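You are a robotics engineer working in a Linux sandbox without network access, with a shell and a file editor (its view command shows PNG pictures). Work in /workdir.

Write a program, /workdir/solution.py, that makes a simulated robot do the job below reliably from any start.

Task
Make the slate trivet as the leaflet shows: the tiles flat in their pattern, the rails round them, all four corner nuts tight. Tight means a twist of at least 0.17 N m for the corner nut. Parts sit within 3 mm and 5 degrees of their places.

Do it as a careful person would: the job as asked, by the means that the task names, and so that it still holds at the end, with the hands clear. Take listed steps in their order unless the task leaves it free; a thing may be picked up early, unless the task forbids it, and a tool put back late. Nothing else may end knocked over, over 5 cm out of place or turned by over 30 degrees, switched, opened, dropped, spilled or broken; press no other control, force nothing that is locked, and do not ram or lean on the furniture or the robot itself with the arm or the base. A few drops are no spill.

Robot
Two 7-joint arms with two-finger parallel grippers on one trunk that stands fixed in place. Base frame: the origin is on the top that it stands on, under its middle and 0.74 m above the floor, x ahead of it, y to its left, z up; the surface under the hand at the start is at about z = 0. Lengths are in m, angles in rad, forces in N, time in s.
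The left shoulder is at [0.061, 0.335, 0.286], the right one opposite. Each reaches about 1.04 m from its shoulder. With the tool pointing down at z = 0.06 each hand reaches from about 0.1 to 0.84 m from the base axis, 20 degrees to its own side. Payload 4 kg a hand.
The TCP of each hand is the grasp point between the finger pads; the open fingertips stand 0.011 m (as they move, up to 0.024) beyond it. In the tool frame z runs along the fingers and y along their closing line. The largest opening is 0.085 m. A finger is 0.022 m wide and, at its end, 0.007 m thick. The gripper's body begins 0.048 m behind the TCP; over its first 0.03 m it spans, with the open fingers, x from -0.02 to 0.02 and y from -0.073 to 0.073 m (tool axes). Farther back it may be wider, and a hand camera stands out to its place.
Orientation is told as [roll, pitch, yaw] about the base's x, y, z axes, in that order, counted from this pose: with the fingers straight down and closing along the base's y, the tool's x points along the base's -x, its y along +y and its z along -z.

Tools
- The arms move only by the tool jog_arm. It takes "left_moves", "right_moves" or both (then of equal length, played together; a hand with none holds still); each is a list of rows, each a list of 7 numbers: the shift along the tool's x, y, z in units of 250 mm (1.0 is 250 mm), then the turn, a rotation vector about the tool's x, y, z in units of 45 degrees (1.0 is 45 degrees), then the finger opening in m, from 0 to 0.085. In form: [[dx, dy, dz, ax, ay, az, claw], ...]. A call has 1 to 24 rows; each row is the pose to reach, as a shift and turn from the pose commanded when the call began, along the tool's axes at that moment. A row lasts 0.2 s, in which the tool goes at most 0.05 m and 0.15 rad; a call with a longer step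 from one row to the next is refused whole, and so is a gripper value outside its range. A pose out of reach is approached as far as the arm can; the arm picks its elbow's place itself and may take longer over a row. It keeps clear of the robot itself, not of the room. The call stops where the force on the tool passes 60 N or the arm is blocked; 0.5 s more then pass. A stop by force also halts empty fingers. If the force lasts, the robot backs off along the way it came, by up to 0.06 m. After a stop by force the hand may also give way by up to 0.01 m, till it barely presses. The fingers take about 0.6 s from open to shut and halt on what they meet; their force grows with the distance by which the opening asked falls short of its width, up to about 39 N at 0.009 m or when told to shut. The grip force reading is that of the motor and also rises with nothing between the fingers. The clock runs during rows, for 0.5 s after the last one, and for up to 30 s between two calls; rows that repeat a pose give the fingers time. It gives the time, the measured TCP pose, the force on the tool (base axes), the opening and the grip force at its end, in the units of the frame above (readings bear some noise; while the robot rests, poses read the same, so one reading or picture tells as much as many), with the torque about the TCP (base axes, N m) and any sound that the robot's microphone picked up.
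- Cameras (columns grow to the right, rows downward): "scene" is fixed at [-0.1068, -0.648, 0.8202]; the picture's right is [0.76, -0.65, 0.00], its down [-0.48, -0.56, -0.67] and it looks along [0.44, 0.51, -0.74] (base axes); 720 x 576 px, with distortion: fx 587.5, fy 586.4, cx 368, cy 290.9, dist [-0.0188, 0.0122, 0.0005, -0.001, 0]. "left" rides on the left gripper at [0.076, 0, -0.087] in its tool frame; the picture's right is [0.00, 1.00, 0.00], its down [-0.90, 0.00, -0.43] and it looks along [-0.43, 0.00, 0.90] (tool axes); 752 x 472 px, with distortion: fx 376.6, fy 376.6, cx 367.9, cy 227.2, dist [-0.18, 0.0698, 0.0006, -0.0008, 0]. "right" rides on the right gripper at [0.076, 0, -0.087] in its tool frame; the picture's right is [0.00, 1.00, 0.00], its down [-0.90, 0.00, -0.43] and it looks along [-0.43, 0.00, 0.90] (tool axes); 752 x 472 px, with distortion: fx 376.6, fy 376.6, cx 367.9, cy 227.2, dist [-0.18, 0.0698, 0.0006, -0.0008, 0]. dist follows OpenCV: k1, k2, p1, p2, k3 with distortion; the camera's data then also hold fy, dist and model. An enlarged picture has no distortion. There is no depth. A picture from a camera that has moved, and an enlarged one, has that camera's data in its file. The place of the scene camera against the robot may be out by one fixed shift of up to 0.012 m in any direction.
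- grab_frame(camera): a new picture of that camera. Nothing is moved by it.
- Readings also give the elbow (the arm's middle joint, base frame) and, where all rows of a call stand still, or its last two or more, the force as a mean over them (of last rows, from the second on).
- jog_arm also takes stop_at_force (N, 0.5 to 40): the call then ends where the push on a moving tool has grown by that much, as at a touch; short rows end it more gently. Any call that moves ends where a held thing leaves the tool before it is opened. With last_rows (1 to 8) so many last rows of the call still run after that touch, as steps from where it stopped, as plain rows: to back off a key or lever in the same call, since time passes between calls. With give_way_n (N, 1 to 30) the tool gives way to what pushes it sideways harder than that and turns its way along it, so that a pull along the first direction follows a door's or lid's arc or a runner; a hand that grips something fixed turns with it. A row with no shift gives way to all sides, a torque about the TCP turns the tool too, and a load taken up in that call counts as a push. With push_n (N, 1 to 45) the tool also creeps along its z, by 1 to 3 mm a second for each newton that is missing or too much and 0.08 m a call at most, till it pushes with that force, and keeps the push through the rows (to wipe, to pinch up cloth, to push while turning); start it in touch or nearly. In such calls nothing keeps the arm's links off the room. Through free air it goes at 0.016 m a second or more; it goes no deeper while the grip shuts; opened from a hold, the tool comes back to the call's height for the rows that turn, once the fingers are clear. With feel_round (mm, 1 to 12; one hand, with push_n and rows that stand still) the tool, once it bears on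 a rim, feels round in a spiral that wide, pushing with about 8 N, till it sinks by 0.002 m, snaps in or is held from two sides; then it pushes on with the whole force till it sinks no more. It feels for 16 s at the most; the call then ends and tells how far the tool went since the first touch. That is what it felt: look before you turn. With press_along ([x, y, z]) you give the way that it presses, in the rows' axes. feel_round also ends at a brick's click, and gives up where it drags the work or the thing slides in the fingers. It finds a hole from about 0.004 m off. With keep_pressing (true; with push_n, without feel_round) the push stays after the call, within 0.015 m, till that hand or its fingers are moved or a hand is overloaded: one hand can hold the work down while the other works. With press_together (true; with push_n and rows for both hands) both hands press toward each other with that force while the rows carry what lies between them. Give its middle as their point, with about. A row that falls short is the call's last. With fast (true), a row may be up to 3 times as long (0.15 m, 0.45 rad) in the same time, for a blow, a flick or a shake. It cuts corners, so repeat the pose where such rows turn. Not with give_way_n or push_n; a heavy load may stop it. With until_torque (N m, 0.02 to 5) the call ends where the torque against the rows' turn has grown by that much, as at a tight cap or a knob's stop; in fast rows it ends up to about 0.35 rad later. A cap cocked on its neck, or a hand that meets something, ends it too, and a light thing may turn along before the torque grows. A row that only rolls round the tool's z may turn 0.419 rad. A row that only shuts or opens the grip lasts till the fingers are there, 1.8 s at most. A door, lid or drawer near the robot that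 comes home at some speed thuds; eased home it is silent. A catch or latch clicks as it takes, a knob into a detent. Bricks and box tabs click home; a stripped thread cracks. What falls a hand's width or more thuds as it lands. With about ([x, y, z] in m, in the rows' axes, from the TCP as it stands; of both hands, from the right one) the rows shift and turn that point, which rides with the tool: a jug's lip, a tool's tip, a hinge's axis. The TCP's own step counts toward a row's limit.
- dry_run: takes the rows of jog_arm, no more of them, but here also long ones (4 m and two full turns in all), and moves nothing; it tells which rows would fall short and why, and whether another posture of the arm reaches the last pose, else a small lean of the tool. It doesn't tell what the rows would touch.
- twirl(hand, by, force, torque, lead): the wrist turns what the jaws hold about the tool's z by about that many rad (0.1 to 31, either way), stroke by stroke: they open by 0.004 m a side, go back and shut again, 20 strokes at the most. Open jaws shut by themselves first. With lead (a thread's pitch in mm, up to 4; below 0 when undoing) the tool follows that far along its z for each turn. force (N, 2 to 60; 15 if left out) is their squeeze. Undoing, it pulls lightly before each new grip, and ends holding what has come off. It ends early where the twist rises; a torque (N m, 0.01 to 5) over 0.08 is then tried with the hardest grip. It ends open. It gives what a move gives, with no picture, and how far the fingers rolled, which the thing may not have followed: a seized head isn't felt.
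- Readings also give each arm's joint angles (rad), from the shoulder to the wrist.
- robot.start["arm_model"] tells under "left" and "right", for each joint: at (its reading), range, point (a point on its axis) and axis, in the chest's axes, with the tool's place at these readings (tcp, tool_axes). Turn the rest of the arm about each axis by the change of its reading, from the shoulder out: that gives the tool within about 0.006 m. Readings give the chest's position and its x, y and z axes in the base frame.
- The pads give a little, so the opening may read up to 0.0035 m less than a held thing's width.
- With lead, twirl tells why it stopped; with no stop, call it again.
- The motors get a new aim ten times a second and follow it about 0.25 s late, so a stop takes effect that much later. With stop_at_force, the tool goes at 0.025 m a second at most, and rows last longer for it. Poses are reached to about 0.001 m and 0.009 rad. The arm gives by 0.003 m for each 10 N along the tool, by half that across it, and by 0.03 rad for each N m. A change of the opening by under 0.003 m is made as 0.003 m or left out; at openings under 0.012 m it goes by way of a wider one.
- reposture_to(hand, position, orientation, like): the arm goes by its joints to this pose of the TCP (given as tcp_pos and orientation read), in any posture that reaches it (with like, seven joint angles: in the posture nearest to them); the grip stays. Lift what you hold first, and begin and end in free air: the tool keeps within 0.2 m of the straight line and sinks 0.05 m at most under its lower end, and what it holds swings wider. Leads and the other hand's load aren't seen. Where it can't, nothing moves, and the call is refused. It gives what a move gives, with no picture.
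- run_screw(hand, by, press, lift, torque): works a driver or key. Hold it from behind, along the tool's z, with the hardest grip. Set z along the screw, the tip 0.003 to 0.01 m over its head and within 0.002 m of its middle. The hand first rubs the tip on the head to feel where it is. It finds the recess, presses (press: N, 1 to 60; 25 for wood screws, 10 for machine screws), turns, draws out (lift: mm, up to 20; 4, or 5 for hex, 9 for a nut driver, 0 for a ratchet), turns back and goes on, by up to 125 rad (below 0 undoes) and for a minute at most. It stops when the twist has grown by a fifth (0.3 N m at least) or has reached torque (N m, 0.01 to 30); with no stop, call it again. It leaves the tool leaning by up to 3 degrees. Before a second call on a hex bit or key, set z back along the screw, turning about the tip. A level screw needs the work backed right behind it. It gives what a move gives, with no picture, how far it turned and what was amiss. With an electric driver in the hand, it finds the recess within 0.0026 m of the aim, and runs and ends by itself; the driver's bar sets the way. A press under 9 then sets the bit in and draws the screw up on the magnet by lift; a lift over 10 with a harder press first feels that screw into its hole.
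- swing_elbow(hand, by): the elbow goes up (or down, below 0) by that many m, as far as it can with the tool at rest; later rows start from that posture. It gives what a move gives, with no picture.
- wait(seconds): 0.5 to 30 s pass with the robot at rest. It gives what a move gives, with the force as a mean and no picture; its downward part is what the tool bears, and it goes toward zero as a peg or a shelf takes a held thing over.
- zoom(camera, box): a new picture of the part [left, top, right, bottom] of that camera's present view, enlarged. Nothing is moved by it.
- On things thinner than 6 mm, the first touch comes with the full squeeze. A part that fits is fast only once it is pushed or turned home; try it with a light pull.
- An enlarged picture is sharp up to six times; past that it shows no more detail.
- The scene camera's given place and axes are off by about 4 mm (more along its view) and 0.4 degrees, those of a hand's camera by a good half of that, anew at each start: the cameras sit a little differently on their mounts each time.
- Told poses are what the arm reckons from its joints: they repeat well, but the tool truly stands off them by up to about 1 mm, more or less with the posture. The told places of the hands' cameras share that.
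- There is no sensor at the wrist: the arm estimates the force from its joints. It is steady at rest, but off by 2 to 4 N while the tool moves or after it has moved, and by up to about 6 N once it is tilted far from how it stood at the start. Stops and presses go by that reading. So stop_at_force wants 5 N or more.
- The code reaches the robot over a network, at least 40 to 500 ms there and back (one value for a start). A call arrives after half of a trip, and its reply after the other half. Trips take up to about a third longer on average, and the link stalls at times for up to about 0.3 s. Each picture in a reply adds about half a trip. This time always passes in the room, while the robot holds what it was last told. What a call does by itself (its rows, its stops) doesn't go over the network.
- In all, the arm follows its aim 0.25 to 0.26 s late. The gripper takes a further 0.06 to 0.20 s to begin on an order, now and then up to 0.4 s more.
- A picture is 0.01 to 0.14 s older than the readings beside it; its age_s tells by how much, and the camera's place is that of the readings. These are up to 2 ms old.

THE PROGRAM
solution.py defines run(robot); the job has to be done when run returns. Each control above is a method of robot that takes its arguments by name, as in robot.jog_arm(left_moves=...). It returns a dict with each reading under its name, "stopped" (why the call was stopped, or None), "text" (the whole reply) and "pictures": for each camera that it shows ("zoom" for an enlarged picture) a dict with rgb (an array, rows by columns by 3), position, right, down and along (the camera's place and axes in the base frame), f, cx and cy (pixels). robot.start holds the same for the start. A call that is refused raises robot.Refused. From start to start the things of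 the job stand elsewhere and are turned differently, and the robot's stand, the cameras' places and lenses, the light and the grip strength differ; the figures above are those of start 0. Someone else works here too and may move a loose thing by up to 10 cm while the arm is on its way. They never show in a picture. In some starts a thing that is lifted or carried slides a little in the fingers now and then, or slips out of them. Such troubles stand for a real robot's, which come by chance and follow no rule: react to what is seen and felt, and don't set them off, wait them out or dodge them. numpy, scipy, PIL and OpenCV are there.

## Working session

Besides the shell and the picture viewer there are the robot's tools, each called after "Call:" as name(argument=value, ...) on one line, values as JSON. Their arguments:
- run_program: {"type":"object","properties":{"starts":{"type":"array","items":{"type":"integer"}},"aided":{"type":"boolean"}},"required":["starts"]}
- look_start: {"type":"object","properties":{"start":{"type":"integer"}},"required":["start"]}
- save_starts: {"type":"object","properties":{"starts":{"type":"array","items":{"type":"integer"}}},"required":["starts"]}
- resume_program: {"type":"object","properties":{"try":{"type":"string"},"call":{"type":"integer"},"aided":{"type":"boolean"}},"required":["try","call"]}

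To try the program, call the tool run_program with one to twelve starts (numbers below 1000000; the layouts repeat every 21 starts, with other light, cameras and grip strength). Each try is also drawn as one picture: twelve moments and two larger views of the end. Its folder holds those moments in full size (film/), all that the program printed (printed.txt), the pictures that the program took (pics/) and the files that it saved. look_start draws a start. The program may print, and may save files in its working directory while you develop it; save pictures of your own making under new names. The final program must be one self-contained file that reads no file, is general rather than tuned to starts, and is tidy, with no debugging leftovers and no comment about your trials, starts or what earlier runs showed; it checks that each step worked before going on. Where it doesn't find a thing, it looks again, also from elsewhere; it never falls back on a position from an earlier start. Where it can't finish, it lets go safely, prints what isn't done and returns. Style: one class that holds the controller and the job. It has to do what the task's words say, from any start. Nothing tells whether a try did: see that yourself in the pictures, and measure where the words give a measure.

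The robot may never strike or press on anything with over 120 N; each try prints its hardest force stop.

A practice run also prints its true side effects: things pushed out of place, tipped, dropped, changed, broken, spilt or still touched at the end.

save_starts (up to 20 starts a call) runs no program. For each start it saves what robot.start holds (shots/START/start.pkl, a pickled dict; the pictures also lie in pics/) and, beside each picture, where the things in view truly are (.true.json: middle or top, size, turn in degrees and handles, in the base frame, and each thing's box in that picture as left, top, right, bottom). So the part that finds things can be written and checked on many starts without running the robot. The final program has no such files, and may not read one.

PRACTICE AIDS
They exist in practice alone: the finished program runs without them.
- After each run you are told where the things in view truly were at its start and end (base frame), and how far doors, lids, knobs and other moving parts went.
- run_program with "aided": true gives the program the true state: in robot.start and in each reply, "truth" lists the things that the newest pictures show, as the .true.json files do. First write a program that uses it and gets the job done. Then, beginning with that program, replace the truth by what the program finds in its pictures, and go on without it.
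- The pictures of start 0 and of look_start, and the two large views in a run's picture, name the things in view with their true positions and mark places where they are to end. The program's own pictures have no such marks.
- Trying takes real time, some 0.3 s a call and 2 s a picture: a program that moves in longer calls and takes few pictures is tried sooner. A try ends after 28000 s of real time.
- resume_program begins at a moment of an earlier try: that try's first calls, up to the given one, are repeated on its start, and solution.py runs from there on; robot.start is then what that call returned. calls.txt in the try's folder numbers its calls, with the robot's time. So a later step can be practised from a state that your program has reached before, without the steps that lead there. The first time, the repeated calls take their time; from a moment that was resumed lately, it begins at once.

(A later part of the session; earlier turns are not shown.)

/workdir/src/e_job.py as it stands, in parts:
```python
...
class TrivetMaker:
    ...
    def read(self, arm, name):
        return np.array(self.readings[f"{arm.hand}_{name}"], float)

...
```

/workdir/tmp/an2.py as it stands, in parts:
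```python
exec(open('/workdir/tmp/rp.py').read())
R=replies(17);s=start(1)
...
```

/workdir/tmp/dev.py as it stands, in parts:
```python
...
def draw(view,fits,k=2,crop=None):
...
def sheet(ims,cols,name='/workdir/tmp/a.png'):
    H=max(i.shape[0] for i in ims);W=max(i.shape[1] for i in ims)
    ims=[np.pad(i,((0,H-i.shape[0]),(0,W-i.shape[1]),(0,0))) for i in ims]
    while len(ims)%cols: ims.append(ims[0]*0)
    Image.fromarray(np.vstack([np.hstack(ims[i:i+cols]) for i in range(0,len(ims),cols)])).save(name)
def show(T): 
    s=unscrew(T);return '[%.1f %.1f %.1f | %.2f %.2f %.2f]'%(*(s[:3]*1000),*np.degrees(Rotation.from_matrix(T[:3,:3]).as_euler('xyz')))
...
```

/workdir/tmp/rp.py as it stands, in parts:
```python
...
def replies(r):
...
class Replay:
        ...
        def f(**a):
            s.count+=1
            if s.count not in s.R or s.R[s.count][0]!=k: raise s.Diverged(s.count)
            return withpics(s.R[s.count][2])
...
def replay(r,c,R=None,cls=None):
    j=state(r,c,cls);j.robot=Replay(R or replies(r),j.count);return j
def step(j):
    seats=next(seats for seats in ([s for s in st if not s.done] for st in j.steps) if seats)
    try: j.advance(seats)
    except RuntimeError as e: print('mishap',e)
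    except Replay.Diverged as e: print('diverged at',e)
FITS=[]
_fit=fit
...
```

```bash
cd /workdir; python tmp/rp.py 17 540 629 | cut -c1-200 | awk 'length>0' | grep -v "wait\|grab" | tail -62; cat > tmp/an3.py <<'P'
exec(open('/workdir/tmp/rp.py').read())
R=replies(17)
ims=[]
for c in (600,):
    j=replay(17,c,R);FITS.clear();step(j)
    views=[]
    for v,m,r,g in FITS:
        if not any(v.rgb is u.rgb for u in views): views.append(v)
    for v in views:
        ims.append(draw(v,[r for u,m,r,g in FITS if u.rgb is v.rgb and r.share>.5][:2],2))
sheet(ims[:9],1)
P
python tmp/an3.py
```

```text
558 923.6 jog_ l 1  [366.3 129.2 83.4 | -0.29 0.00 -110.07] op 0.0365 gf 0 F [ 1.   0.5 -0.4] Tz -0.07  
559 925.0 jog_ l 4 {'stop_at_force': 8} [366.7 128.3 64.9 | 0.06 -0.40 -110.18] op 0.0365 gf 0 F [1.5 1.  0.4] Tz -0.02  
560 925.8 jog_ l 1  [366.7 129.3 63.6 | 0.11 0.29 -110.07] op 0.0365 gf 0 F [ 1.4  0.2 -0.5] Tz 0.00  
561 926.5 jog_ l 1  [366.6 128.6 64.3 | -0.23 0.00 -110.12] op 0.0365 gf 0 F [ 1.7  0.2 -0.6] Tz -0.02  
562 927.3 jog_ l 1  [365.5 129.2 64.0 | 0.29 0.00 -110.12] op 0.0365 gf 0 F [ 0.9  1.7 -0.3] Tz 0.00  
563 928.1 jog_ l 1  [366.9 128.6 63.9 | 0.23 0.00 -110.12] op 0.0365 gf 0 F [ 0.3  2.  -0.4] Tz -0.11  
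564 932.3 jog_ l 12  [367.2 128.6 64.4 | -0.17 -0.11 21.03] op 0.0248 gf 21 F [-2.4  0.8  3.3] Tz -0.02  
565 940.1 jog_ l 24  [367.0 128.6 64.4 | -0.29 -0.17 20.91] op 0.0248 gf 22 F [-0.9  4.4  2. ] Tz 0.20  
566 948.5 jog_ l 24  [366.7 128.4 64.3 | 0.00 0.17 20.80] op 0.0248 gf 22 F [-1.8  3.7  1.9] Tz 0.02  
567 956.7 jog_ l 24  [367.1 128.6 64.8 | -0.23 0.00 21.03] op 0.0248 gf 22 F [-0.5  2.8  2.4] Tz -0.05  
568 964.7 jog_ l 24  [366.9 128.5 64.7 | -0.11 0.00 20.68] op 0.0248 gf 22 F [0.4 1.1 2.5] Tz -0.02  
569 967.7 jog_ l 11  [366.6 128.3 62.7 | 0.17 -0.17 135.62] op 0.0347 gf 0 F [0.2 1.3 1.3] Tz -0.16  
570 980.0 twir l 0 {'by': 3.0, 'torque': 0.22, 'force': 40, 'lead': 1.0} [367.1 128.9 62.8 | 0.11 -0.29 127.31] op 0.0365 gf 0 F [0.  2.8 0.1] Tz 0.04 the twist at the wrist rose to the torque asked f
571 980.7 jog_ l 1  [367.1 128.9 62.8 | 0.11 -0.29 127.31] op 0.0365 gf 0 F [-0.2  2.8  0.2] Tz 0.03  
572 981.7 jog_ l 2  [366.9 128.7 103.1 | 0.11 -0.23 127.31] op 0.0365 gf 0 F [1.  2.4 0.8] Tz -0.07  
575 983.7 jog_ l 1  [366.9 128.3 140.3 | 0.00 -0.11 127.20] op 0.0365 gf 0 F [ 0.7  1.4 -0.3] Tz 0.03  
576 986.1 repo l 0  [346.6 108.4 170.6 | 0.11 -0.29 112.70] op 0.0365 gf 0 F [-1.   2.   1.5] Tz -0.09  
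577 990.5 jog_ l 19  [366.9 128.2 103.6 | 0.29 -0.11 -110.18] op 0.0365 gf 0 F [0.8 1.  0.4] Tz -0.03  
579 992.2 jog_ l 1  [367.2 128.1 84.9 | 0.11 0.00 -110.29] op 0.0365 gf 0 F [0.7 1.9 0.8] Tz 0.11  
580 993.8 jog_ l 5 {'stop_at_force': 8} [366.6 129.0 64.0 | 0.00 0.00 -109.89] op 0.0365 gf 0 F [-0.5  2.3  1.2] Tz -0.06  
581 994.5 jog_ l 1  [366.6 129.0 64.1 | 0.00 0.00 -110.41] op 0.0365 gf 0 F [-0.1  2.3  1.1] Tz 0.02  
582 998.6 jog_ l 12  [366.5 128.5 64.5 | -0.17 0.00 20.28] op 0.0248 gf 21 F [-0.2  0.6  3.5] Tz 0.13  
583 1006.8 jog_ l 24  [366.8 128.6 64.3 | -0.17 -0.29 20.80] op 0.0248 gf 22 F [-0.6  2.6  2.5] Tz -0.08  
584 1015.3 jog_ l 24  [366.5 128.6 64.4 | -0.23 0.00 20.80] op 0.0248 gf 22 F [-1.5  2.4  4. ] Tz 0.12  
585 1023.3 jog_ l 24  [366.5 128.6 64.3 | -0.23 -0.17 20.51] op 0.0248 gf 22 F [-1.1 -1.3  2. ] Tz 0.03  
586 1031.4 jog_ l 24  [366.4 128.5 64.3 | -0.17 0.00 20.80] op 0.0248 gf 22 F [-0.7  0.7  3.2] Tz 0.31  
587 1034.3 jog_ l 11  [366.6 128.8 62.6 | -0.11 0.00 135.16] op 0.0347 gf 0 F [1.3 0.8 1.7] Tz 0.01  
588 1046.7 twir l 0 {'by': 3.0, 'torque': 0.22, 'force': 40, 'lead': 1.0} [366.5 129.8 62.5 | 0.17 -0.17 125.42] op 0.0365 gf 0 F [-0.4  0.9 -0.1] Tz -0.17 the twist at the wrist rose to the torque as
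589 1047.5 jog_ l 1  [366.5 129.8 62.5 | 0.17 -0.17 125.42] op 0.0365 gf 0 F [-0.4  1.  -0.1] Tz -0.17  
590 1048.4 jog_ l 2  [365.6 130.0 102.3 | 0.11 -0.11 125.31] op 0.0365 gf 0 F [ 0.6  1.  -0.8] Tz 0.06  
593 1051.2 jog_ l 1  [365.8 129.9 140.1 | 0.17 -0.23 125.42] op 0.0365 gf 0 F [-0.2  2.6 -0.8] Tz -0.01  
594 1053.6 repo l 0  [417.1 51.1 159.6 | 0.11 0.11 107.95] op 0.0365 gf 0 F [0.1 2.6 0.1] Tz -0.11  
595 1058.2 jog_ l 20  [366.9 129.6 104.5 | 0.00 0.17 -109.78] op 0.0365 gf 0 F [0.3 2.8 1. ] Tz 0.07  
597 1059.3 jog_ l 1  [365.9 129.3 83.3 | 0.11 0.00 -110.47] op 0.0365 gf 0 F [2.2 1.8 1.2] Tz 0.06  
598 1060.8 jog_ l 4 {'stop_at_force': 8} [366.4 128.8 63.8 | 0.11 0.00 -109.89] op 0.0365 gf 0 F [ 0.9  2.9 -0.1] Tz 0.00  
599 1061.6 jog_ l 1  [366.4 128.7 63.8 | 0.17 0.00 -109.89] op 0.0365 gf 0 F [0.9 2.9 0. ] Tz 0.02  
600 1065.7 jog_ l 12  [366.1 128.5 64.3 | 0.00 0.00 20.68] op 0.0248 gf 22 F [-0.9  2.5  3.9] Tz 0.14  
601 1073.9 jog_ l 24  [366.1 128.5 64.2 | -0.11 0.00 20.63] op 0.0248 gf 22 F [-2.4  2.   1.6] Tz 0.15  
602 1082.0 jog_ l 24  [366.4 128.6 64.2 | -0.00 0.17 21.03] op 0.0248 gf 22 F [0.9 0.9 3.3] Tz 0.02  
603 1090.2 jog_ l 24  [366.1 128.5 64.3 | -0.11 -0.00 20.51] op 0.0248 gf 22 F [-2.3  1.8  4.8] Tz 0.20  
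604 1098.5 jog_ l 24  [366.4 128.7 64.3 | -0.11 0.11 20.68] op 0.0248 gf 21 F [-1.7  2.4  4.8] Tz 0.15  
605 1102.0 jog_ l 11  [366.8 128.6 63.6 | 0.29 -0.11 135.62] op 0.0347 gf 0 F [ 0.6  1.2 -0.5] Tz 0.09  
606 1119.8 twir l 0 {'by': 3.0, 'torque': 0.22, 'force': 40, 'lead': 1.0} [368.4 129.3 63.8 | -0.29 0.23 -36.78] op 0.0371 gf 0 F [0.2 1.  0.1] Tz -0.11  
607 1121.0 jog_ l 1  [368.3 129.3 63.7 | -0.40 0.17 -36.78] op 0.0339 gf 0 F [0.3 1.  0. ] Tz -0.11  
608 1122.0 jog_ l 2  [368.1 128.8 104.0 | -0.29 0.11 -36.78] op 0.0339 gf 0 F [ 0.4  1.3 -0.6] Tz -0.04  
611 1128.7 jog_ l 24  [366.4 129.7 105.3 | 0.00 0.11 140.03] op 0.0339 gf 0 F [1.  1.8 0.2] Tz -0.06  
612 1132.2 jog_ l 15  [365.2 131.1 105.2 | -0.17 0.00 -110.35] op 0.0339 gf 0 F [1.1 1.6 1.3] Tz -0.03  
614 1133.2 jog_ l 1  [366.9 128.6 85.4 | -0.17 0.00 -109.66] op 0.0339 gf 0 F [2.2 1.6 0.9] Tz 0.06  
615 1134.6 jog_ l 4 {'stop_at_force': 8} [366.2 129.4 65.8 | 0.40 0.11 -110.29] op 0.0339 gf 0 F [-0.1  1.9  0.4] Tz -0.12  
616 1135.4 jog_ l 1  [366.0 128.9 64.8 | -0.29 0.11 -109.78] op 0.0339 gf 0 F [ 0.4  1.1 -0.6] Tz -0.02  
617 1136.2 jog_ l 1  [367.0 129.4 65.8 | 0.11 -0.29 -110.29] op 0.0339 gf 0 F [ 0.4  0.4 -0.2] Tz -0.26  
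618 1136.9 jog_ l 1  [366.2 128.7 65.7 | 0.00 0.23 -109.89] op 0.0339 gf 0 F [0.8 1.9 0.8] Tz 0.04  
619 1137.7 jog_ l 1  [366.0 128.7 65.7 | 0.11 0.11 -109.89] op 0.0339 gf 0 F [0.6 1.2 0.9] Tz 0.04  
620 1142.2 jog_ l 12  [366.6 128.7 65.9 | -0.11 0.11 20.80] op 0.0248 gf 22 F [-1.4  1.   3.1] Tz 0.23  
621 1150.2 jog_ l 24  [366.6 128.7 65.7 | -0.11 0.00 20.68] op 0.0248 gf 21 F [-0.5  1.1  1.9] Tz 0.10  
622 1158.0 jog_ l 24  [366.3 128.6 66.0 | -0.17 -0.11 20.91] op 0.0243 gf 21 F [-1.1  2.1  2.1] Tz 0.22  
623 1166.0 jog_ l 24  [366.4 128.6 65.9 | -0.17 0.11 20.91] op 0.0243 gf 22 F [-2.1  1.2  1.2] Tz 0.17  
624 1174.3 jog_ l 24  [366.6 128.8 65.7 | -0.17 -0.11 20.86] op 0.0243 gf 22 F [-2.8  2.2  3.5] Tz 0.06  
625 1177.3 jog_ l 11  [367.1 128.6 64.5 | 0.23 0.11 135.62] op 0.0347 gf 0 F [1.3 2.2 0. ] Tz -0.20  
626 1195.0 twir l 0 {'by': 3.0, 'torque': 0.22, 'force': 40, 'lead': 1.0} [366.9 128.8 64.7 | -0.29 -0.11 -38.27] op 0.0371 gf 0 F [-0.1 -0.2  0.5] Tz -0.10  
627 1196.3 jog_ l 1  [366.9 128.8 64.7 | -0.29 -0.11 -38.27] op 0.0339 gf 0 F [ 0.1 -0.1  0.4] Tz -0.09  
628 1197.1 jog_ l 1  [366.9 129.2 104.6 | -0.23 -0.23 -38.27] op 0.0339 gf 0 F [-0.3  1.3 -1.6] Tz -0.23  
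mishap the nut isn't tight yet (5.2 mm above the rail)
```

View /workdir/tmp/a.png

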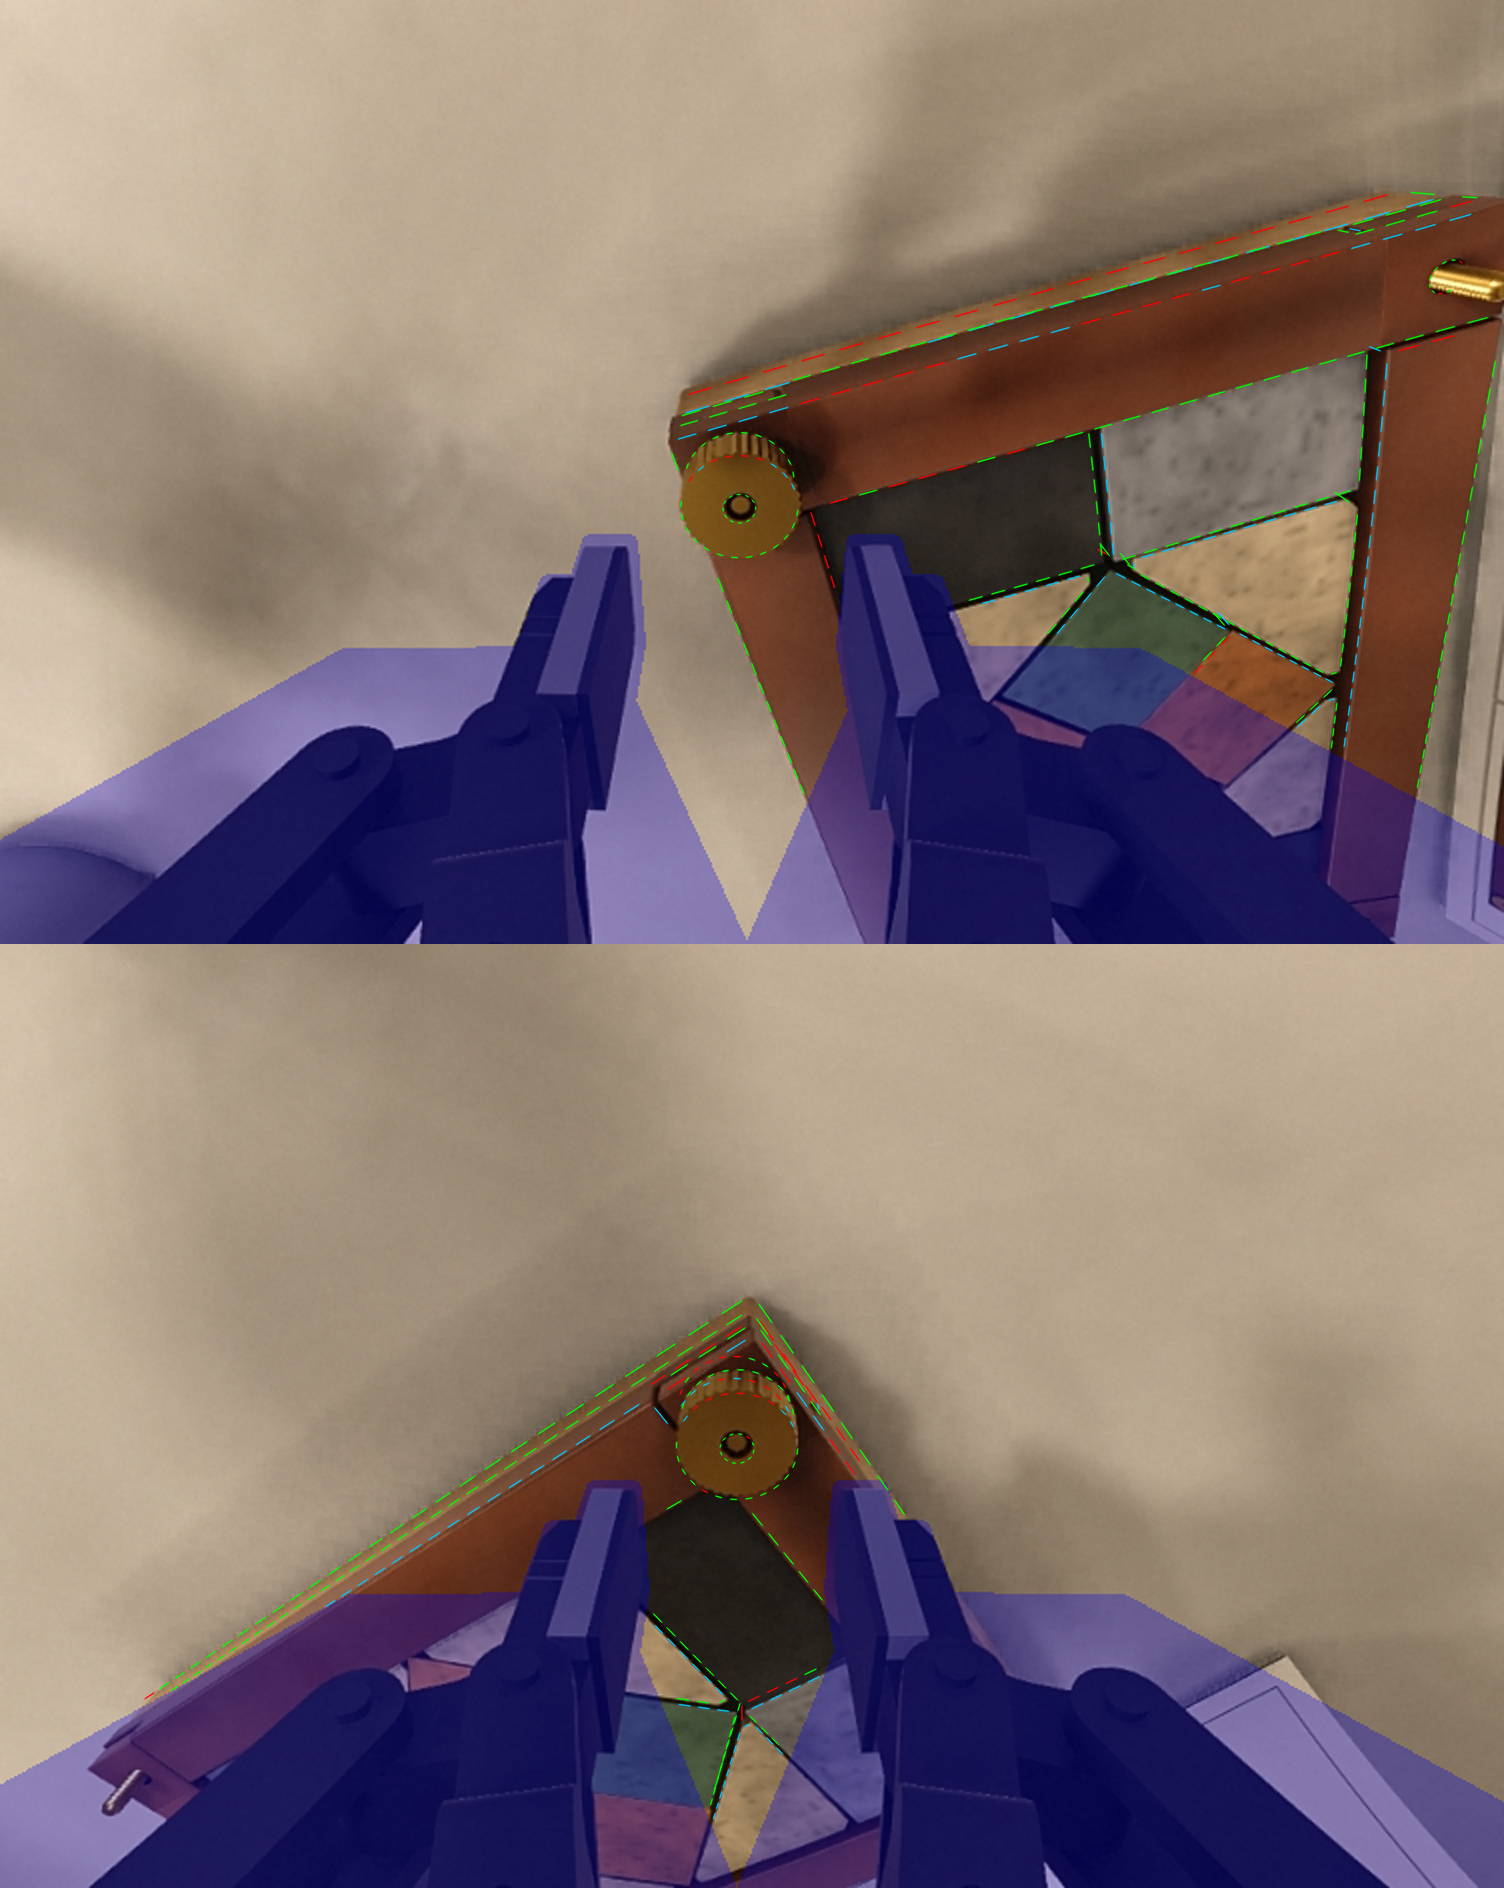

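```bash
cd /workdir; cat > tmp/an3.py <<'P'
exec(open('/workdir/tmp/rp.py').read())
R=replies(17)
j=replay(17,600,R);FITS.clear();step(j)
v1,m,r1,_=FITS[0];v2=[f for f in FITS if f[0].rgb is not v1.rgb][0][0]
r2=_fit(v2,m,r1.frame,(.0003,.0003,.0002,.001,.001,.001));print(show(r1.frame),show(r2.frame),r2.share)
ims=[]
for v,r,box in((v1,r1,(325,160,445,240)),(v2,r2,(310,165,430,245))):
    v.rgb=255*(v.rgb/255)**.6;v.blocked*=0
    ims+=[draw(v,[],8,box),draw(v,[r],8,box)]
sheet(ims,2)
P
python tmp/an3.py
```

```text
mishap the nut isn't tight yet (5.2 mm above the rail)
[444.7 0.6 19.8 | -0.06 0.17 87.72] [444.2 1.0 19.5 | -0.06 0.17 87.65] 0.6089743589743589
```

View /workdir/tmp/a.png

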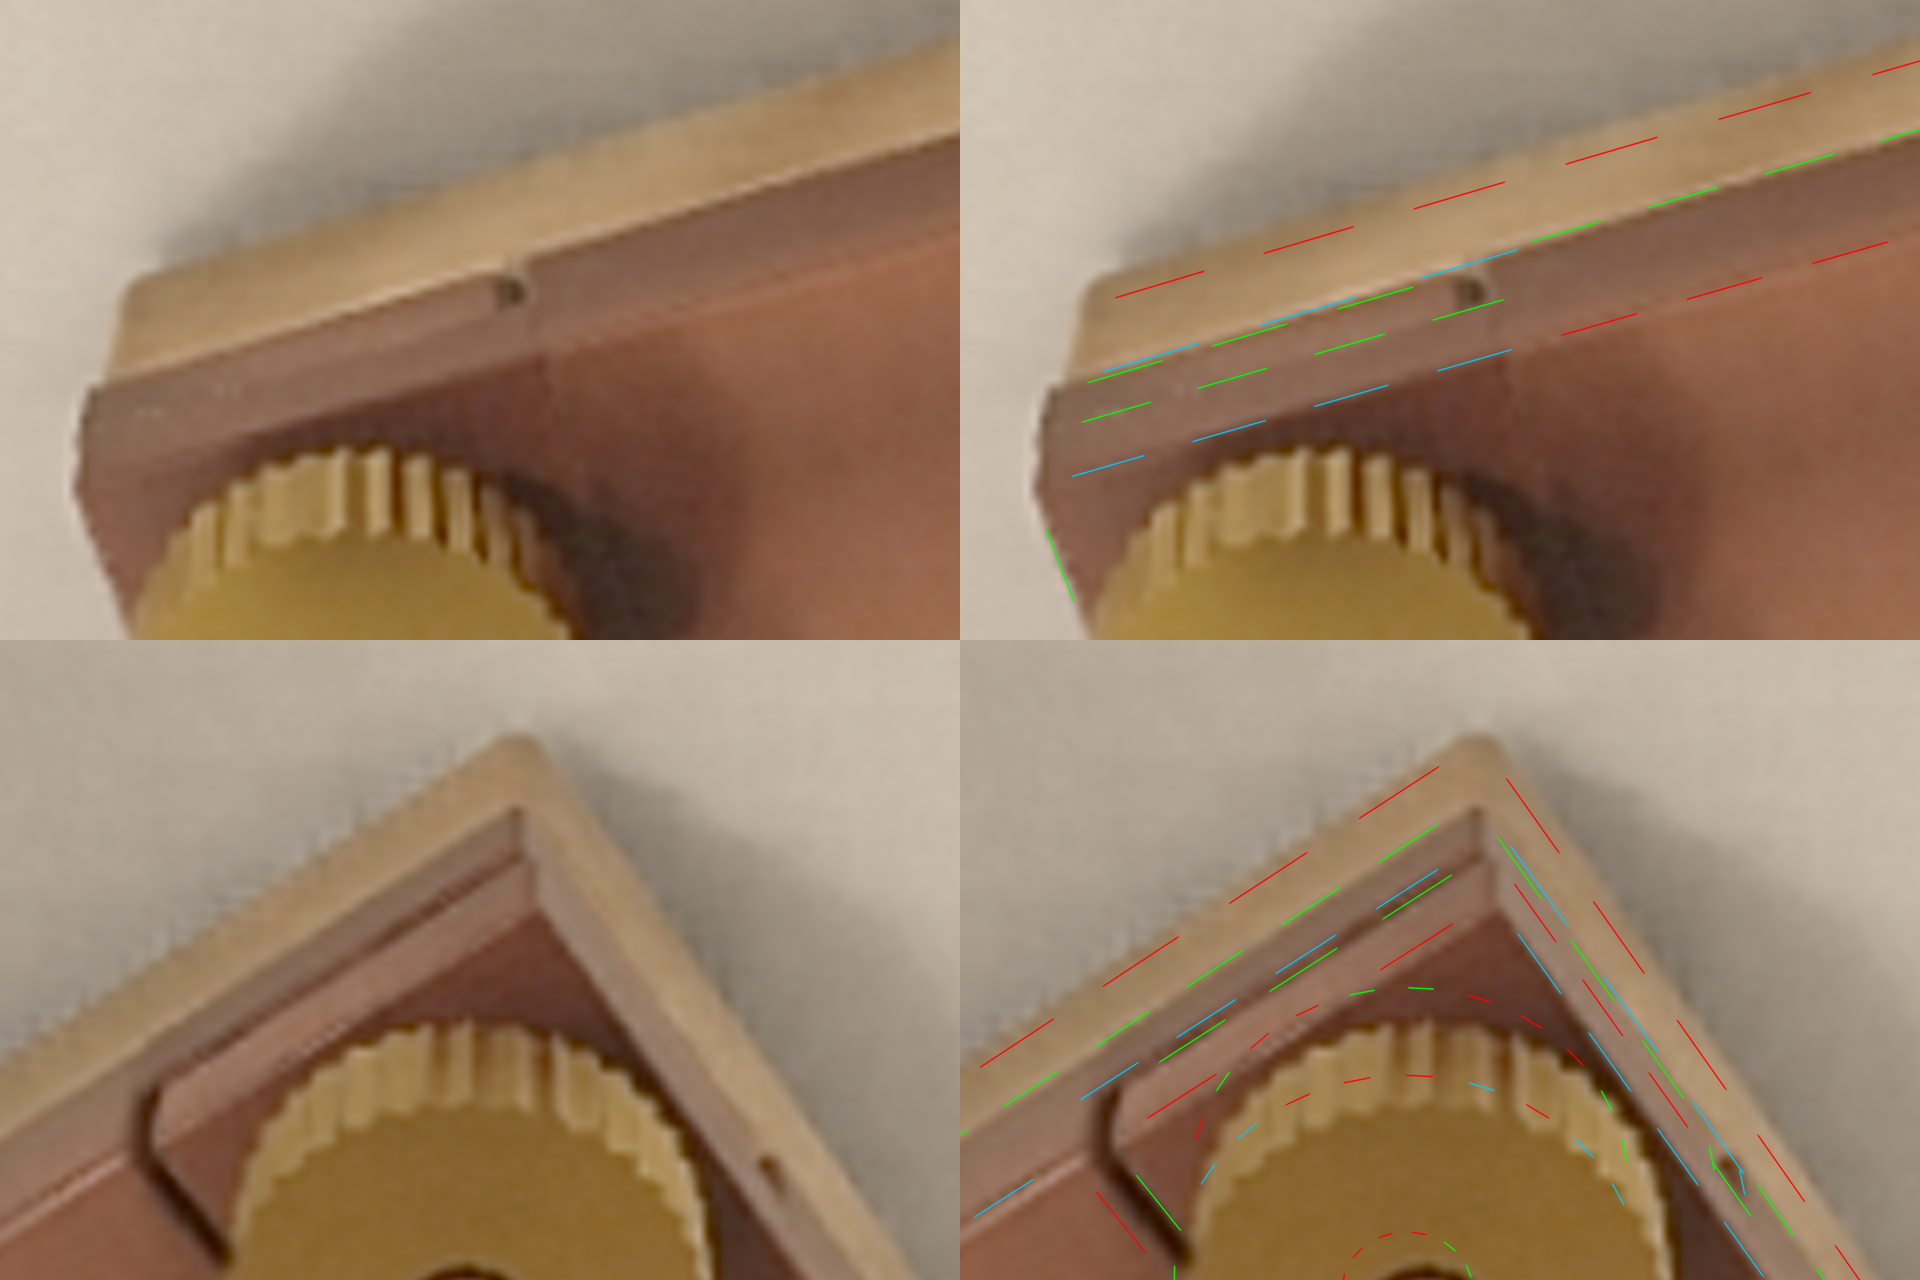

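```bash
cd /workdir && ls && wc -l src/*.py && cat build.sh && cat src/a_head.py
```

```text
build.sh
lib0.py
lib1.py
lib2.py
pics
runs
shots
solution.py
src
start0
tmp
  342 src/a_head.py
  193 src/b_vision.py
  212 src/c_find.py
  159 src/d_arm.py
  879 src/e_job.py
 1785 total
#!/bin/bash
# usage: build.sh [extra dev file]
cd /workdir
python - "$@" <<'P'
import glob,sys
parts=[open(f).read().rstrip('\n') for f in sorted(glob.glob('src/[a-e]_*.py'))]+[open(f).read().rstrip('\n') for f in sys.argv[1:]]
open('solution.py','w').write('\n\n\n'.join(parts)+'\n')
P
python -c "import ast;ast.parse(open('solution.py').read())" && wc -l solution.py
"""Assemble the slate trivet of the leaflet with two arms and their hand cameras."""
import itertools
from types import SimpleNamespace as Item

import cv2
import numpy as np
from scipy import ndimage
from scipy.optimize import least_squares
from scipy.spatial import Delaunay
from scipy.spatial.distance import cdist
from scipy.spatial.transform import Rotation

HANDS = ("left", "right")
TURN = 2 * np.pi

# The kit (m). Board axes: x along its length, origin in the middle of its top.
BOARD_LENGTH, BOARD_WIDTH, BOARD_HEIGHT = 0.276, 0.192, 0.020
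FIELD_X, FIELD_Y = 0.112, 0.070
STUD_X, STUD_Y, STUD_HEIGHT, STUD_RADIUS = 0.125, 0.083, 0.029, 0.003
TILE_HEIGHT, TILE_INSET = 0.012, 0.0007
RAIL_WIDTH, RAIL_HEIGHT, LAP_LENGTH, HOLE_RADIUS = 0.026, 0.016, 0.0275, 0.0037
NUT_RADIUS, NUT_HEIGHT, THREAD_LENGTH, THREAD_PITCH = 0.0125, 0.012, 0.006, 0.001
BEVEL = 0.00015
PAGE_WIDTH, PAGE_HEIGHT, PAGE_LEAN, STAND_DEPTH = 0.420, 0.306, 0.51, 0.2
PAGE_DRAWINGS = list(itertools.product((-0.134, 0, 0.134), (0.046, 0.131, 0.218)))

# The robot (m, rad).
WIDE_OPEN, DRAG_OPENING, FINGER_HALF, HAND_LENGTH = 0.085, 0.014, 0.011, 0.310
ROW_SHIFT, ROW_TURN, ROW_ROLL, MOST_ROWS = 0.04, 0.13, 0.41, 24
ROW_UNITS = np.repeat([0.25, np.pi / 4], 3)
TOOL_DOWN = np.diag([-1.0, 1.0, -1.0, 1.0])
TRAVEL_HEIGHT = 0.062


# ---------------------------------------------------------------- poses

def pose(x=0.0, y=0.0, z=0.0, yaw=0.0):
    c, s = np.cos(yaw), np.sin(yaw)
    return np.array([[c, -s, 0, x], [s, c, 0, y], [0, 0, 1, z], [0, 0, 0, 1.0]])


def screw(six):
    """The pose with this shift and rotation vector."""
    out = np.eye(4)
    out[:3, :3] = Rotation.from_rotvec(six[3:]).as_matrix()
    out[:3, 3] = six[:3]
    return out


def unscrew(frame):
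    return np.r_[frame[:3, 3], Rotation.from_matrix(frame[:3, :3]).as_rotvec()]


def inverse(frame):
    out = np.eye(4)
    out[:3, :3] = frame[:3, :3].T
    out[:3, 3] = -frame[:3, :3].T @ frame[:3, 3]
    return out


def carry(frame, points):
    return np.asarray(points) @ frame[:3, :3].T + frame[:3, 3]


def heading(frame):
    return np.arctan2(frame[1, 0], frame[0, 0])


def wrap(angle, period=TURN):
    return (angle + period / 2) % period - period / 2


def unit(vectors):
    return vectors / np.maximum(np.linalg.norm(vectors, axis=-1, keepdims=True), 1e-12)


def levelled(frame, z=None):
    return pose(frame[0, 3], frame[1, 3], frame[2, 3] if z is None else z, heading(frame))


def raised(frame, by):
    return pose(z=by) @ frame


def tilted(angle):
    """A tool that points down, tipped about its closing line toward its camera's side."""
    return TOOL_DOWN @ screw([0, 0, 0, 0, angle, 0])


def slope(frame):
    """Angle between a frame's z axis and the vertical line."""
    return np.arccos(min(1.0, abs(frame[2, 2])))


# ---------------------------------------------------------------- shapes

EDGE, LINE, RIM = 0, 1, 2
UP, DOWN = np.array([0, 0, 1.0]), np.array([0, 0, -1.0])


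def rectangle(x0, x1, y0, y1):
    return np.array([[x0, y0], [x1, y0], [x1, y1], [x0, y1]], float)


def circle(x, y, radius, corners):
    angles = np.arange(corners) * TURN / corners
    return np.c_[x + radius * np.cos(angles), y + radius * np.sin(angles)]


def prism(outline, bottom, top):
    """A convex solid over a counter-clockwise outline, with its bounding planes."""
    along = unit(np.roll(outline, -1, 0) - outline)
    outward = np.c_[along[:, 1], -along[:, 0], np.zeros(len(along))]
    normals = np.vstack([outward, [0, 0, 1], [0, 0, -1]])
    offsets = np.r_[(outward[:, :2] * outline).sum(1), top, -bottom]
    corners = np.vstack([np.c_[outline, np.full(len(outline), z)] for z in (bottom, top)])
    return Item(outline=outline, bottom=bottom, top=top, normals=normals, offsets=offsets, corners=corners)


def placed(solid, frame):
    normals = solid.normals @ frame[:3, :3].T
    return Item(normals=normals, offsets=solid.offsets + normals @ frame[:3, 3], corners=carry(frame, solid.corners))


def outside(solid, points):
    """How far points are outside a convex solid at least (below 0 inside)."""
    return (points @ solid.normals.T - solid.offsets).max(-1)


def hides(solid, points, eye, grow=0.0):
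    """Which lines of sight from the points to the eye pass through the solid."""
    near = points @ solid.normals.T - solid.offsets - grow
    far = solid.normals @ eye - solid.offsets - grow
    crossing = near / np.where(np.abs(near - far) < 1e-12, 1e-12, near - far)
    enter = np.where((near > 0) & (far <= 0), crossing, 0).max(1)
    leave = np.where((near <= 0) & (far > 0), crossing, 1).min(1)
    return (enter < leave) & ~((near > 0) & (far > 0)).any(1)


def gaps(solids, others, shifts=np.zeros((1, 3))):
    """The least gap between solids and others for each shift (below 0 if they overlap); headroom counts fourfold."""
    least, reach = np.full(len(shifts), 0.05), np.abs(shifts).max() * 1.5 + 0.05
    for solid, other in itertools.product(solids, others):
        normals = np.vstack([other.normals, -solid.normals])
        normals = normals * np.where(np.abs(normals[:, 2:]) > 0.99, 4, 1)
        apart = (solid.corners @ normals.T).min(0) - (other.corners @ normals.T).max(0)
        if apart.max() < reach:
            least = np.minimum(least, (apart + shifts @ normals.T).max(1))
    return least


def free_ways(solid, others, shifts):
    """Along which shifts a solid slides without running into others."""
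    free = np.ones(len(shifts), bool)
    for other in others:
        allowed = min(0.0, gaps([solid], [other])[0]) - 0.0002
        for share in (0.03, 0.1, 0.2, 0.35, 0.5, 0.65, 0.8, 1.0):
            free &= gaps([solid], [other], share * shifts) > allowed
    return free


def level_grid(reach, step):
    steps = np.arange(-round(reach / step), round(reach / step) + 1) * step
    return np.dstack(np.meshgrid(steps, steps, [0.0])).reshape(-1, 3)


def strokes(a, b, spacing, face, other, role, trim=0.0012):
    """Short pieces of the edge a-b between two faces: middle, direction, half length, normals, role."""
    a, b = np.array([a, b], float) - BEVEL * (face + other) * (role == EDGE)
    length = np.linalg.norm(b - a)
    trim = min(trim, 0.15 * length)
    count = max(1, int(round((length - 2 * trim) / spacing)))
    half = (length - 2 * trim) / count / 2
    along = (b - a) / length
    return [np.r_[a + along * (trim + (2 * k + 1) * half), along, half, face, other, role] for k in range(count)]


def shape(solids, spacing, extra=(), uprights=True):
    """Solids together with the pieces of their edges that lie on the outside."""
    rows = []
    for solid in solids:
        count = len(solid.outline)
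        own = []
        for k in range(count):
            a, b, side = solid.outline[k], solid.outline[(k + 1) % count], solid.normals[k]
            own += strokes([*a, solid.top], [*b, solid.top], spacing, UP, side, EDGE)
            own += strokes([*a, solid.bottom], [*b, solid.bottom], spacing, DOWN, side, EDGE)
            if uprights:
                own += strokes([*b, solid.bottom], [*b, solid.top], 0.02, solid.normals[(k + 1) % count], side, EDGE)
        rows += [row for row in own if all(outside(other, row[:3]) > 2 * BEVEL for other in solids if other is not solid)]
    widest = max(solids, key=lambda solid: np.ptp(solid.outline[:, 0]))
    return Item(solids=solids, edges=np.array(rows + list(extra)), outline=widest.outline, top=solids[-1].top,
                body=prism(widest.outline, solids[0].bottom, solids[-1].top))


def joined(pieces):
    """One model out of several, each given with its pose."""
    edges, solids = [], []
    for model, frame in pieces:
        rows = model.edges.copy()
        rows[:, :3] = carry(frame, rows[:, :3])
        for first in (3, 7, 10):
            rows[:, first:first + 3] = rows[:, first:first + 3] @ frame[:3, :3].T
        edges.append(rows)
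        solids += [placed(solid, frame) for solid in model.solids]
    return Item(edges=np.vstack(edges), solids=solids)


def rim(x, y, z, radius):
    ring = circle(x, y, radius / np.cos(np.pi / 12), 12)
    return [row for a, b in zip(ring, np.roll(ring, -1, 0)) for row in strokes([*a, z], [*b, z], 1, UP, UP, RIM, 0.0003)]


def rail_shape(length, lap_on_top):
    half, side, middle = length / 2, RAIL_WIDTH / 2, length / 2 - LAP_LENGTH
    low, high = (0, RAIL_HEIGHT / 2), (RAIL_HEIGHT / 2, RAIL_HEIGHT)
    whole, inner = rectangle(-half, half, -side, side), rectangle(-middle, middle, -side, side)
    solids = [prism(inner if lap_on_top else whole, *low), prism(whole if lap_on_top else inner, *high)]
    top = RAIL_HEIGHT if lap_on_top else RAIL_HEIGHT / 2
    return shape(solids, 0.007, rim(half - side, 0, top, HOLE_RADIUS) + rim(side - half, 0, top, HOLE_RADIUS))


def board_shape():
    a, h = FIELD_Y, FIELD_Y / 2
    lines = [((a, 0), (h, h)), ((h, h), (0, a)), ((0, a), (-h, h)), ((-h, h), (-a, 0)), ((0, 0), (h, h)),
             ((0, 0), (-h, h)), ((a, 0), (a, a)), ((a, 0), (a, -a)), ((a, 0), (FIELD_X, 0))]
    marks = [row for sign in (1, -1) for p, q in np.array(lines) * sign
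             for row in strokes([*p, 0], [*q, 0], 0.007, UP, UP, LINE, 0.004)]
    slab = prism(rectangle(-BOARD_LENGTH / 2, BOARD_LENGTH / 2, -BOARD_WIDTH / 2, BOARD_WIDTH / 2), -0.013, 0)
    return shape([slab], 0.010, marks)


def page_shape():
    xs, ys = np.linspace(-0.201, 0.201, 4), np.linspace(0.007, 0.2735, 4)
    lines = [((x, ys[0]), (x, ys[-1])) for x in xs] + [((xs[0], y), (xs[-1], y)) for y in ys]
    return Item(solids=[], edges=np.array([row for p, q in lines for row in strokes([*p, 0], [*q, 0], 0.02, UP, UP, LINE)]))


SQUARE_HALF = FIELD_Y / np.sqrt(8) - TILE_INSET
END_HALF_X, END_HALF_Y = (FIELD_X - FIELD_Y) / 2 - TILE_INSET, FIELD_Y / 2 - TILE_INSET
CORNER_LEG, CORNER_CLIP = FIELD_Y - TILE_INSET * (2 + np.sqrt(2)), 0.004
CORNER_MIDDLE = CORNER_LEG / 3
CORNER_OUTLINE = np.array([[CORNER_CLIP, 0], [CORNER_LEG - CORNER_CLIP, 0], [CORNER_LEG - CORNER_CLIP, CORNER_CLIP],
                           [CORNER_CLIP, CORNER_LEG - CORNER_CLIP], [0, CORNER_LEG - CORNER_CLIP],
                           [0, CORNER_CLIP]]) - CORNER_MIDDLE
SQUARE = shape([prism(rectangle(-SQUARE_HALF, SQUARE_HALF, -SQUARE_HALF, SQUARE_HALF), 0, TILE_HEIGHT)], 0.006)
END = shape([prism(rectangle(-END_HALF_X, END_HALF_X, -END_HALF_Y, END_HALF_Y), 0, TILE_HEIGHT)], 0.006)
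CORNER = shape([prism(CORNER_OUTLINE, 0, TILE_HEIGHT)], 0.006)
NUT = shape([prism(circle(0, 0, NUT_RADIUS, 24), 0, NUT_HEIGHT)], 1, rim(0, 0, NUT_HEIGHT, 0.0034), uprights=False)
BOARD, PAGE = board_shape(), page_shape()
STUDS = [prism(circle(x, y, STUD_RADIUS, 8), 0, STUD_HEIGHT) for x in (STUD_X, -STUD_X) for y in (STUD_Y, -STUD_Y)]
PAGE_MOUNTING = screw([0, 0, 0.003, np.pi / 2 - PAGE_LEAN, 0, 0])
PAGE_TOP = PAGE_HEIGHT * PAGE_MOUNTING[1:3, 1]
LEAFLET = placed(prism(np.array([[0, 0], [STAND_DEPTH, 0], PAGE_TOP + (0.004, 0), PAGE_TOP]),
                       -PAGE_WIDTH / 2, PAGE_WIDTH / 2), np.eye(4)[[2, 0, 1, 3]])
WALL = prism(rectangle(-3, 3, 0, 1), -1, 3)


def kind(model, period, width, grips, tips=0.002, tilt=0.5, release=0.0005, touches=((0, 0),)):
    """A kind of part.

    period: the turn after which it looks the same (0 for a round one); width: the opening that holds it;
    grips: x, y and yaw of the fingers on it; tips: their height over its bottom; tilt: how far the tool may lean
    when it lays the part; release: how high over its seat it is let go; touches: where fingertips can drag it.
    """
    return Item(shape=model, period=period, width=width, grips=grips, tips=tips, tilt=tilt, release=release,
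                touches=touches)


# A rail is held so that the camera looks down on the hole at one end.
CORNER_GRIP = (CORNER_LEG + CORNER_CLIP) / 4 - CORNER_MIDDLE
SQUARE_KIND = kind(SQUARE, np.pi / 2, 2 * SQUARE_HALF, [(0, 0, 0)])
END_KIND = kind(END, np.pi, 2 * END_HALF_X, [(0, 0, np.pi / 2)])
KINDS = {
    "long rail": kind(rail_shape(BOARD_LENGTH, False), np.pi, RAIL_WIDTH, [(-0.05, 0, 0)], 0.005, 0.25, 0.002,
                      [(0, 0), (0.09, 0), (-0.09, 0)]),
    "short rail": kind(rail_shape(BOARD_WIDTH, True), np.pi, RAIL_WIDTH, [(-0.01, 0, 0)], 0.008, 0.0, 0.0055,
                       [(0, 0), (0.06, 0), (-0.06, 0)]),
    "orange tile": SQUARE_KIND,
    "green tile": SQUARE_KIND,
    "beige tile": kind(CORNER, TURN, (CORNER_LEG - CORNER_CLIP) / np.sqrt(2),
                       [(CORNER_GRIP, CORNER_GRIP, yaw) for yaw in (0.75 * np.pi, -0.25 * np.pi)],
                       touches=[(-0.0025, -0.0025)]),
    "grey tile": END_KIND,
    "black tile": END_KIND,
    "nut": kind(NUT, 0.0, 0.024, [(0, 0, 0)], tilt=0.0, release=THREAD_LENGTH),
}


def leaflet_steps():
    """The leaflet's steps in their order, each with the seats of its parts in board axes."""
    corner, half = FIELD_Y - TILE_INSET - CORNER_MIDDLE, FIELD_Y / 2
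    # End tiles keep clear of the short rails, and the first of a pair goes against the long rail to leave room.
    end, snug = (FIELD_X + FIELD_Y) / 2 - 0.0005, half + 0.001
    steps = [[("long rail", pose(0, STUD_Y))],
             [("orange tile", pose(0, half, 0, np.pi / 4))],
             [("green tile", pose(half, 0, 0, np.pi / 4))],
             [("beige tile", pose(corner, corner, 0, np.pi)), ("beige tile", pose(corner, -corner, 0, np.pi / 2))],
             [("black tile", pose(end, snug))],
             [("grey tile", pose(end, -half))],
             [("short rail", pose(STUD_X, 0, 0, np.pi / 2))],
             [("nut", pose(STUD_X, y, RAIL_HEIGHT)) for y in (STUD_Y, -STUD_Y)]]
    return [[Item(name=name, frame=pose(yaw=turn) @ frame, laid=None, done=False)
             for turn in (0, np.pi) for name, frame in step] for step in steps]


def body(name, frame):
    return placed(KINDS[name].shape.body, frame)


def nearest_turn(name, frame, reference):
    """Of a part's poses that look the same, the one that is turned most like the reference."""
    period, turn = KINDS[name].period, heading(inverse(frame) @ reference)
    return frame @ pose(yaw=turn - wrap(turn, period) if period else turn)


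def ways_to_hold(name, most_tilt):
    """Tool poses in a part's axes: one row for each way to hold it, with all its turns that look the same."""
    sort = KINDS[name]
    turns = np.arange(0, TURN - 0.01, sort.period or TURN / 10)
    return np.array([[pose(yaw=turn) @ pose(x, y, sort.tips, yaw)
                      @ pose(-FINGER_HALF * np.sin(tilt), 0, FINGER_HALF * abs(np.sin(tilt)))
                      @ tilted(tilt) @ pose(z=-tip_length(sort.width)) for turn in turns]
                     for x, y, yaw in sort.grips for tilt in (0, 0.25, -0.25, 0.5, -0.5, 0.8, -0.8)
                     if abs(tilt) <= most_tilt])


def tip_length(opening):
    """How far the fingertips stand beyond the TCP: they swing on links."""
    return 0.0243 - 0.0574 * (1 - np.sqrt(1 - (opening / 0.1148 - 0.1) ** 2))


def finger_solids(tool, opening):
    """Pad and holder of each finger."""
    tip, solids = tip_length(opening), []
    for sign in (1, -1):
        for half, inner, outer, front in ((FINGER_HALF, 0, 0.007, tip), (0.0072, 0.007, 0.0132, tip - 0.006)):
            y0, y1 = sorted((sign * (opening / 2 + inner), sign * (opening / 2 + outer)))
            solids.append(placed(prism(rectangle(-half, half, y0, y1), tip - 0.038, front), tool))
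    return solids
```

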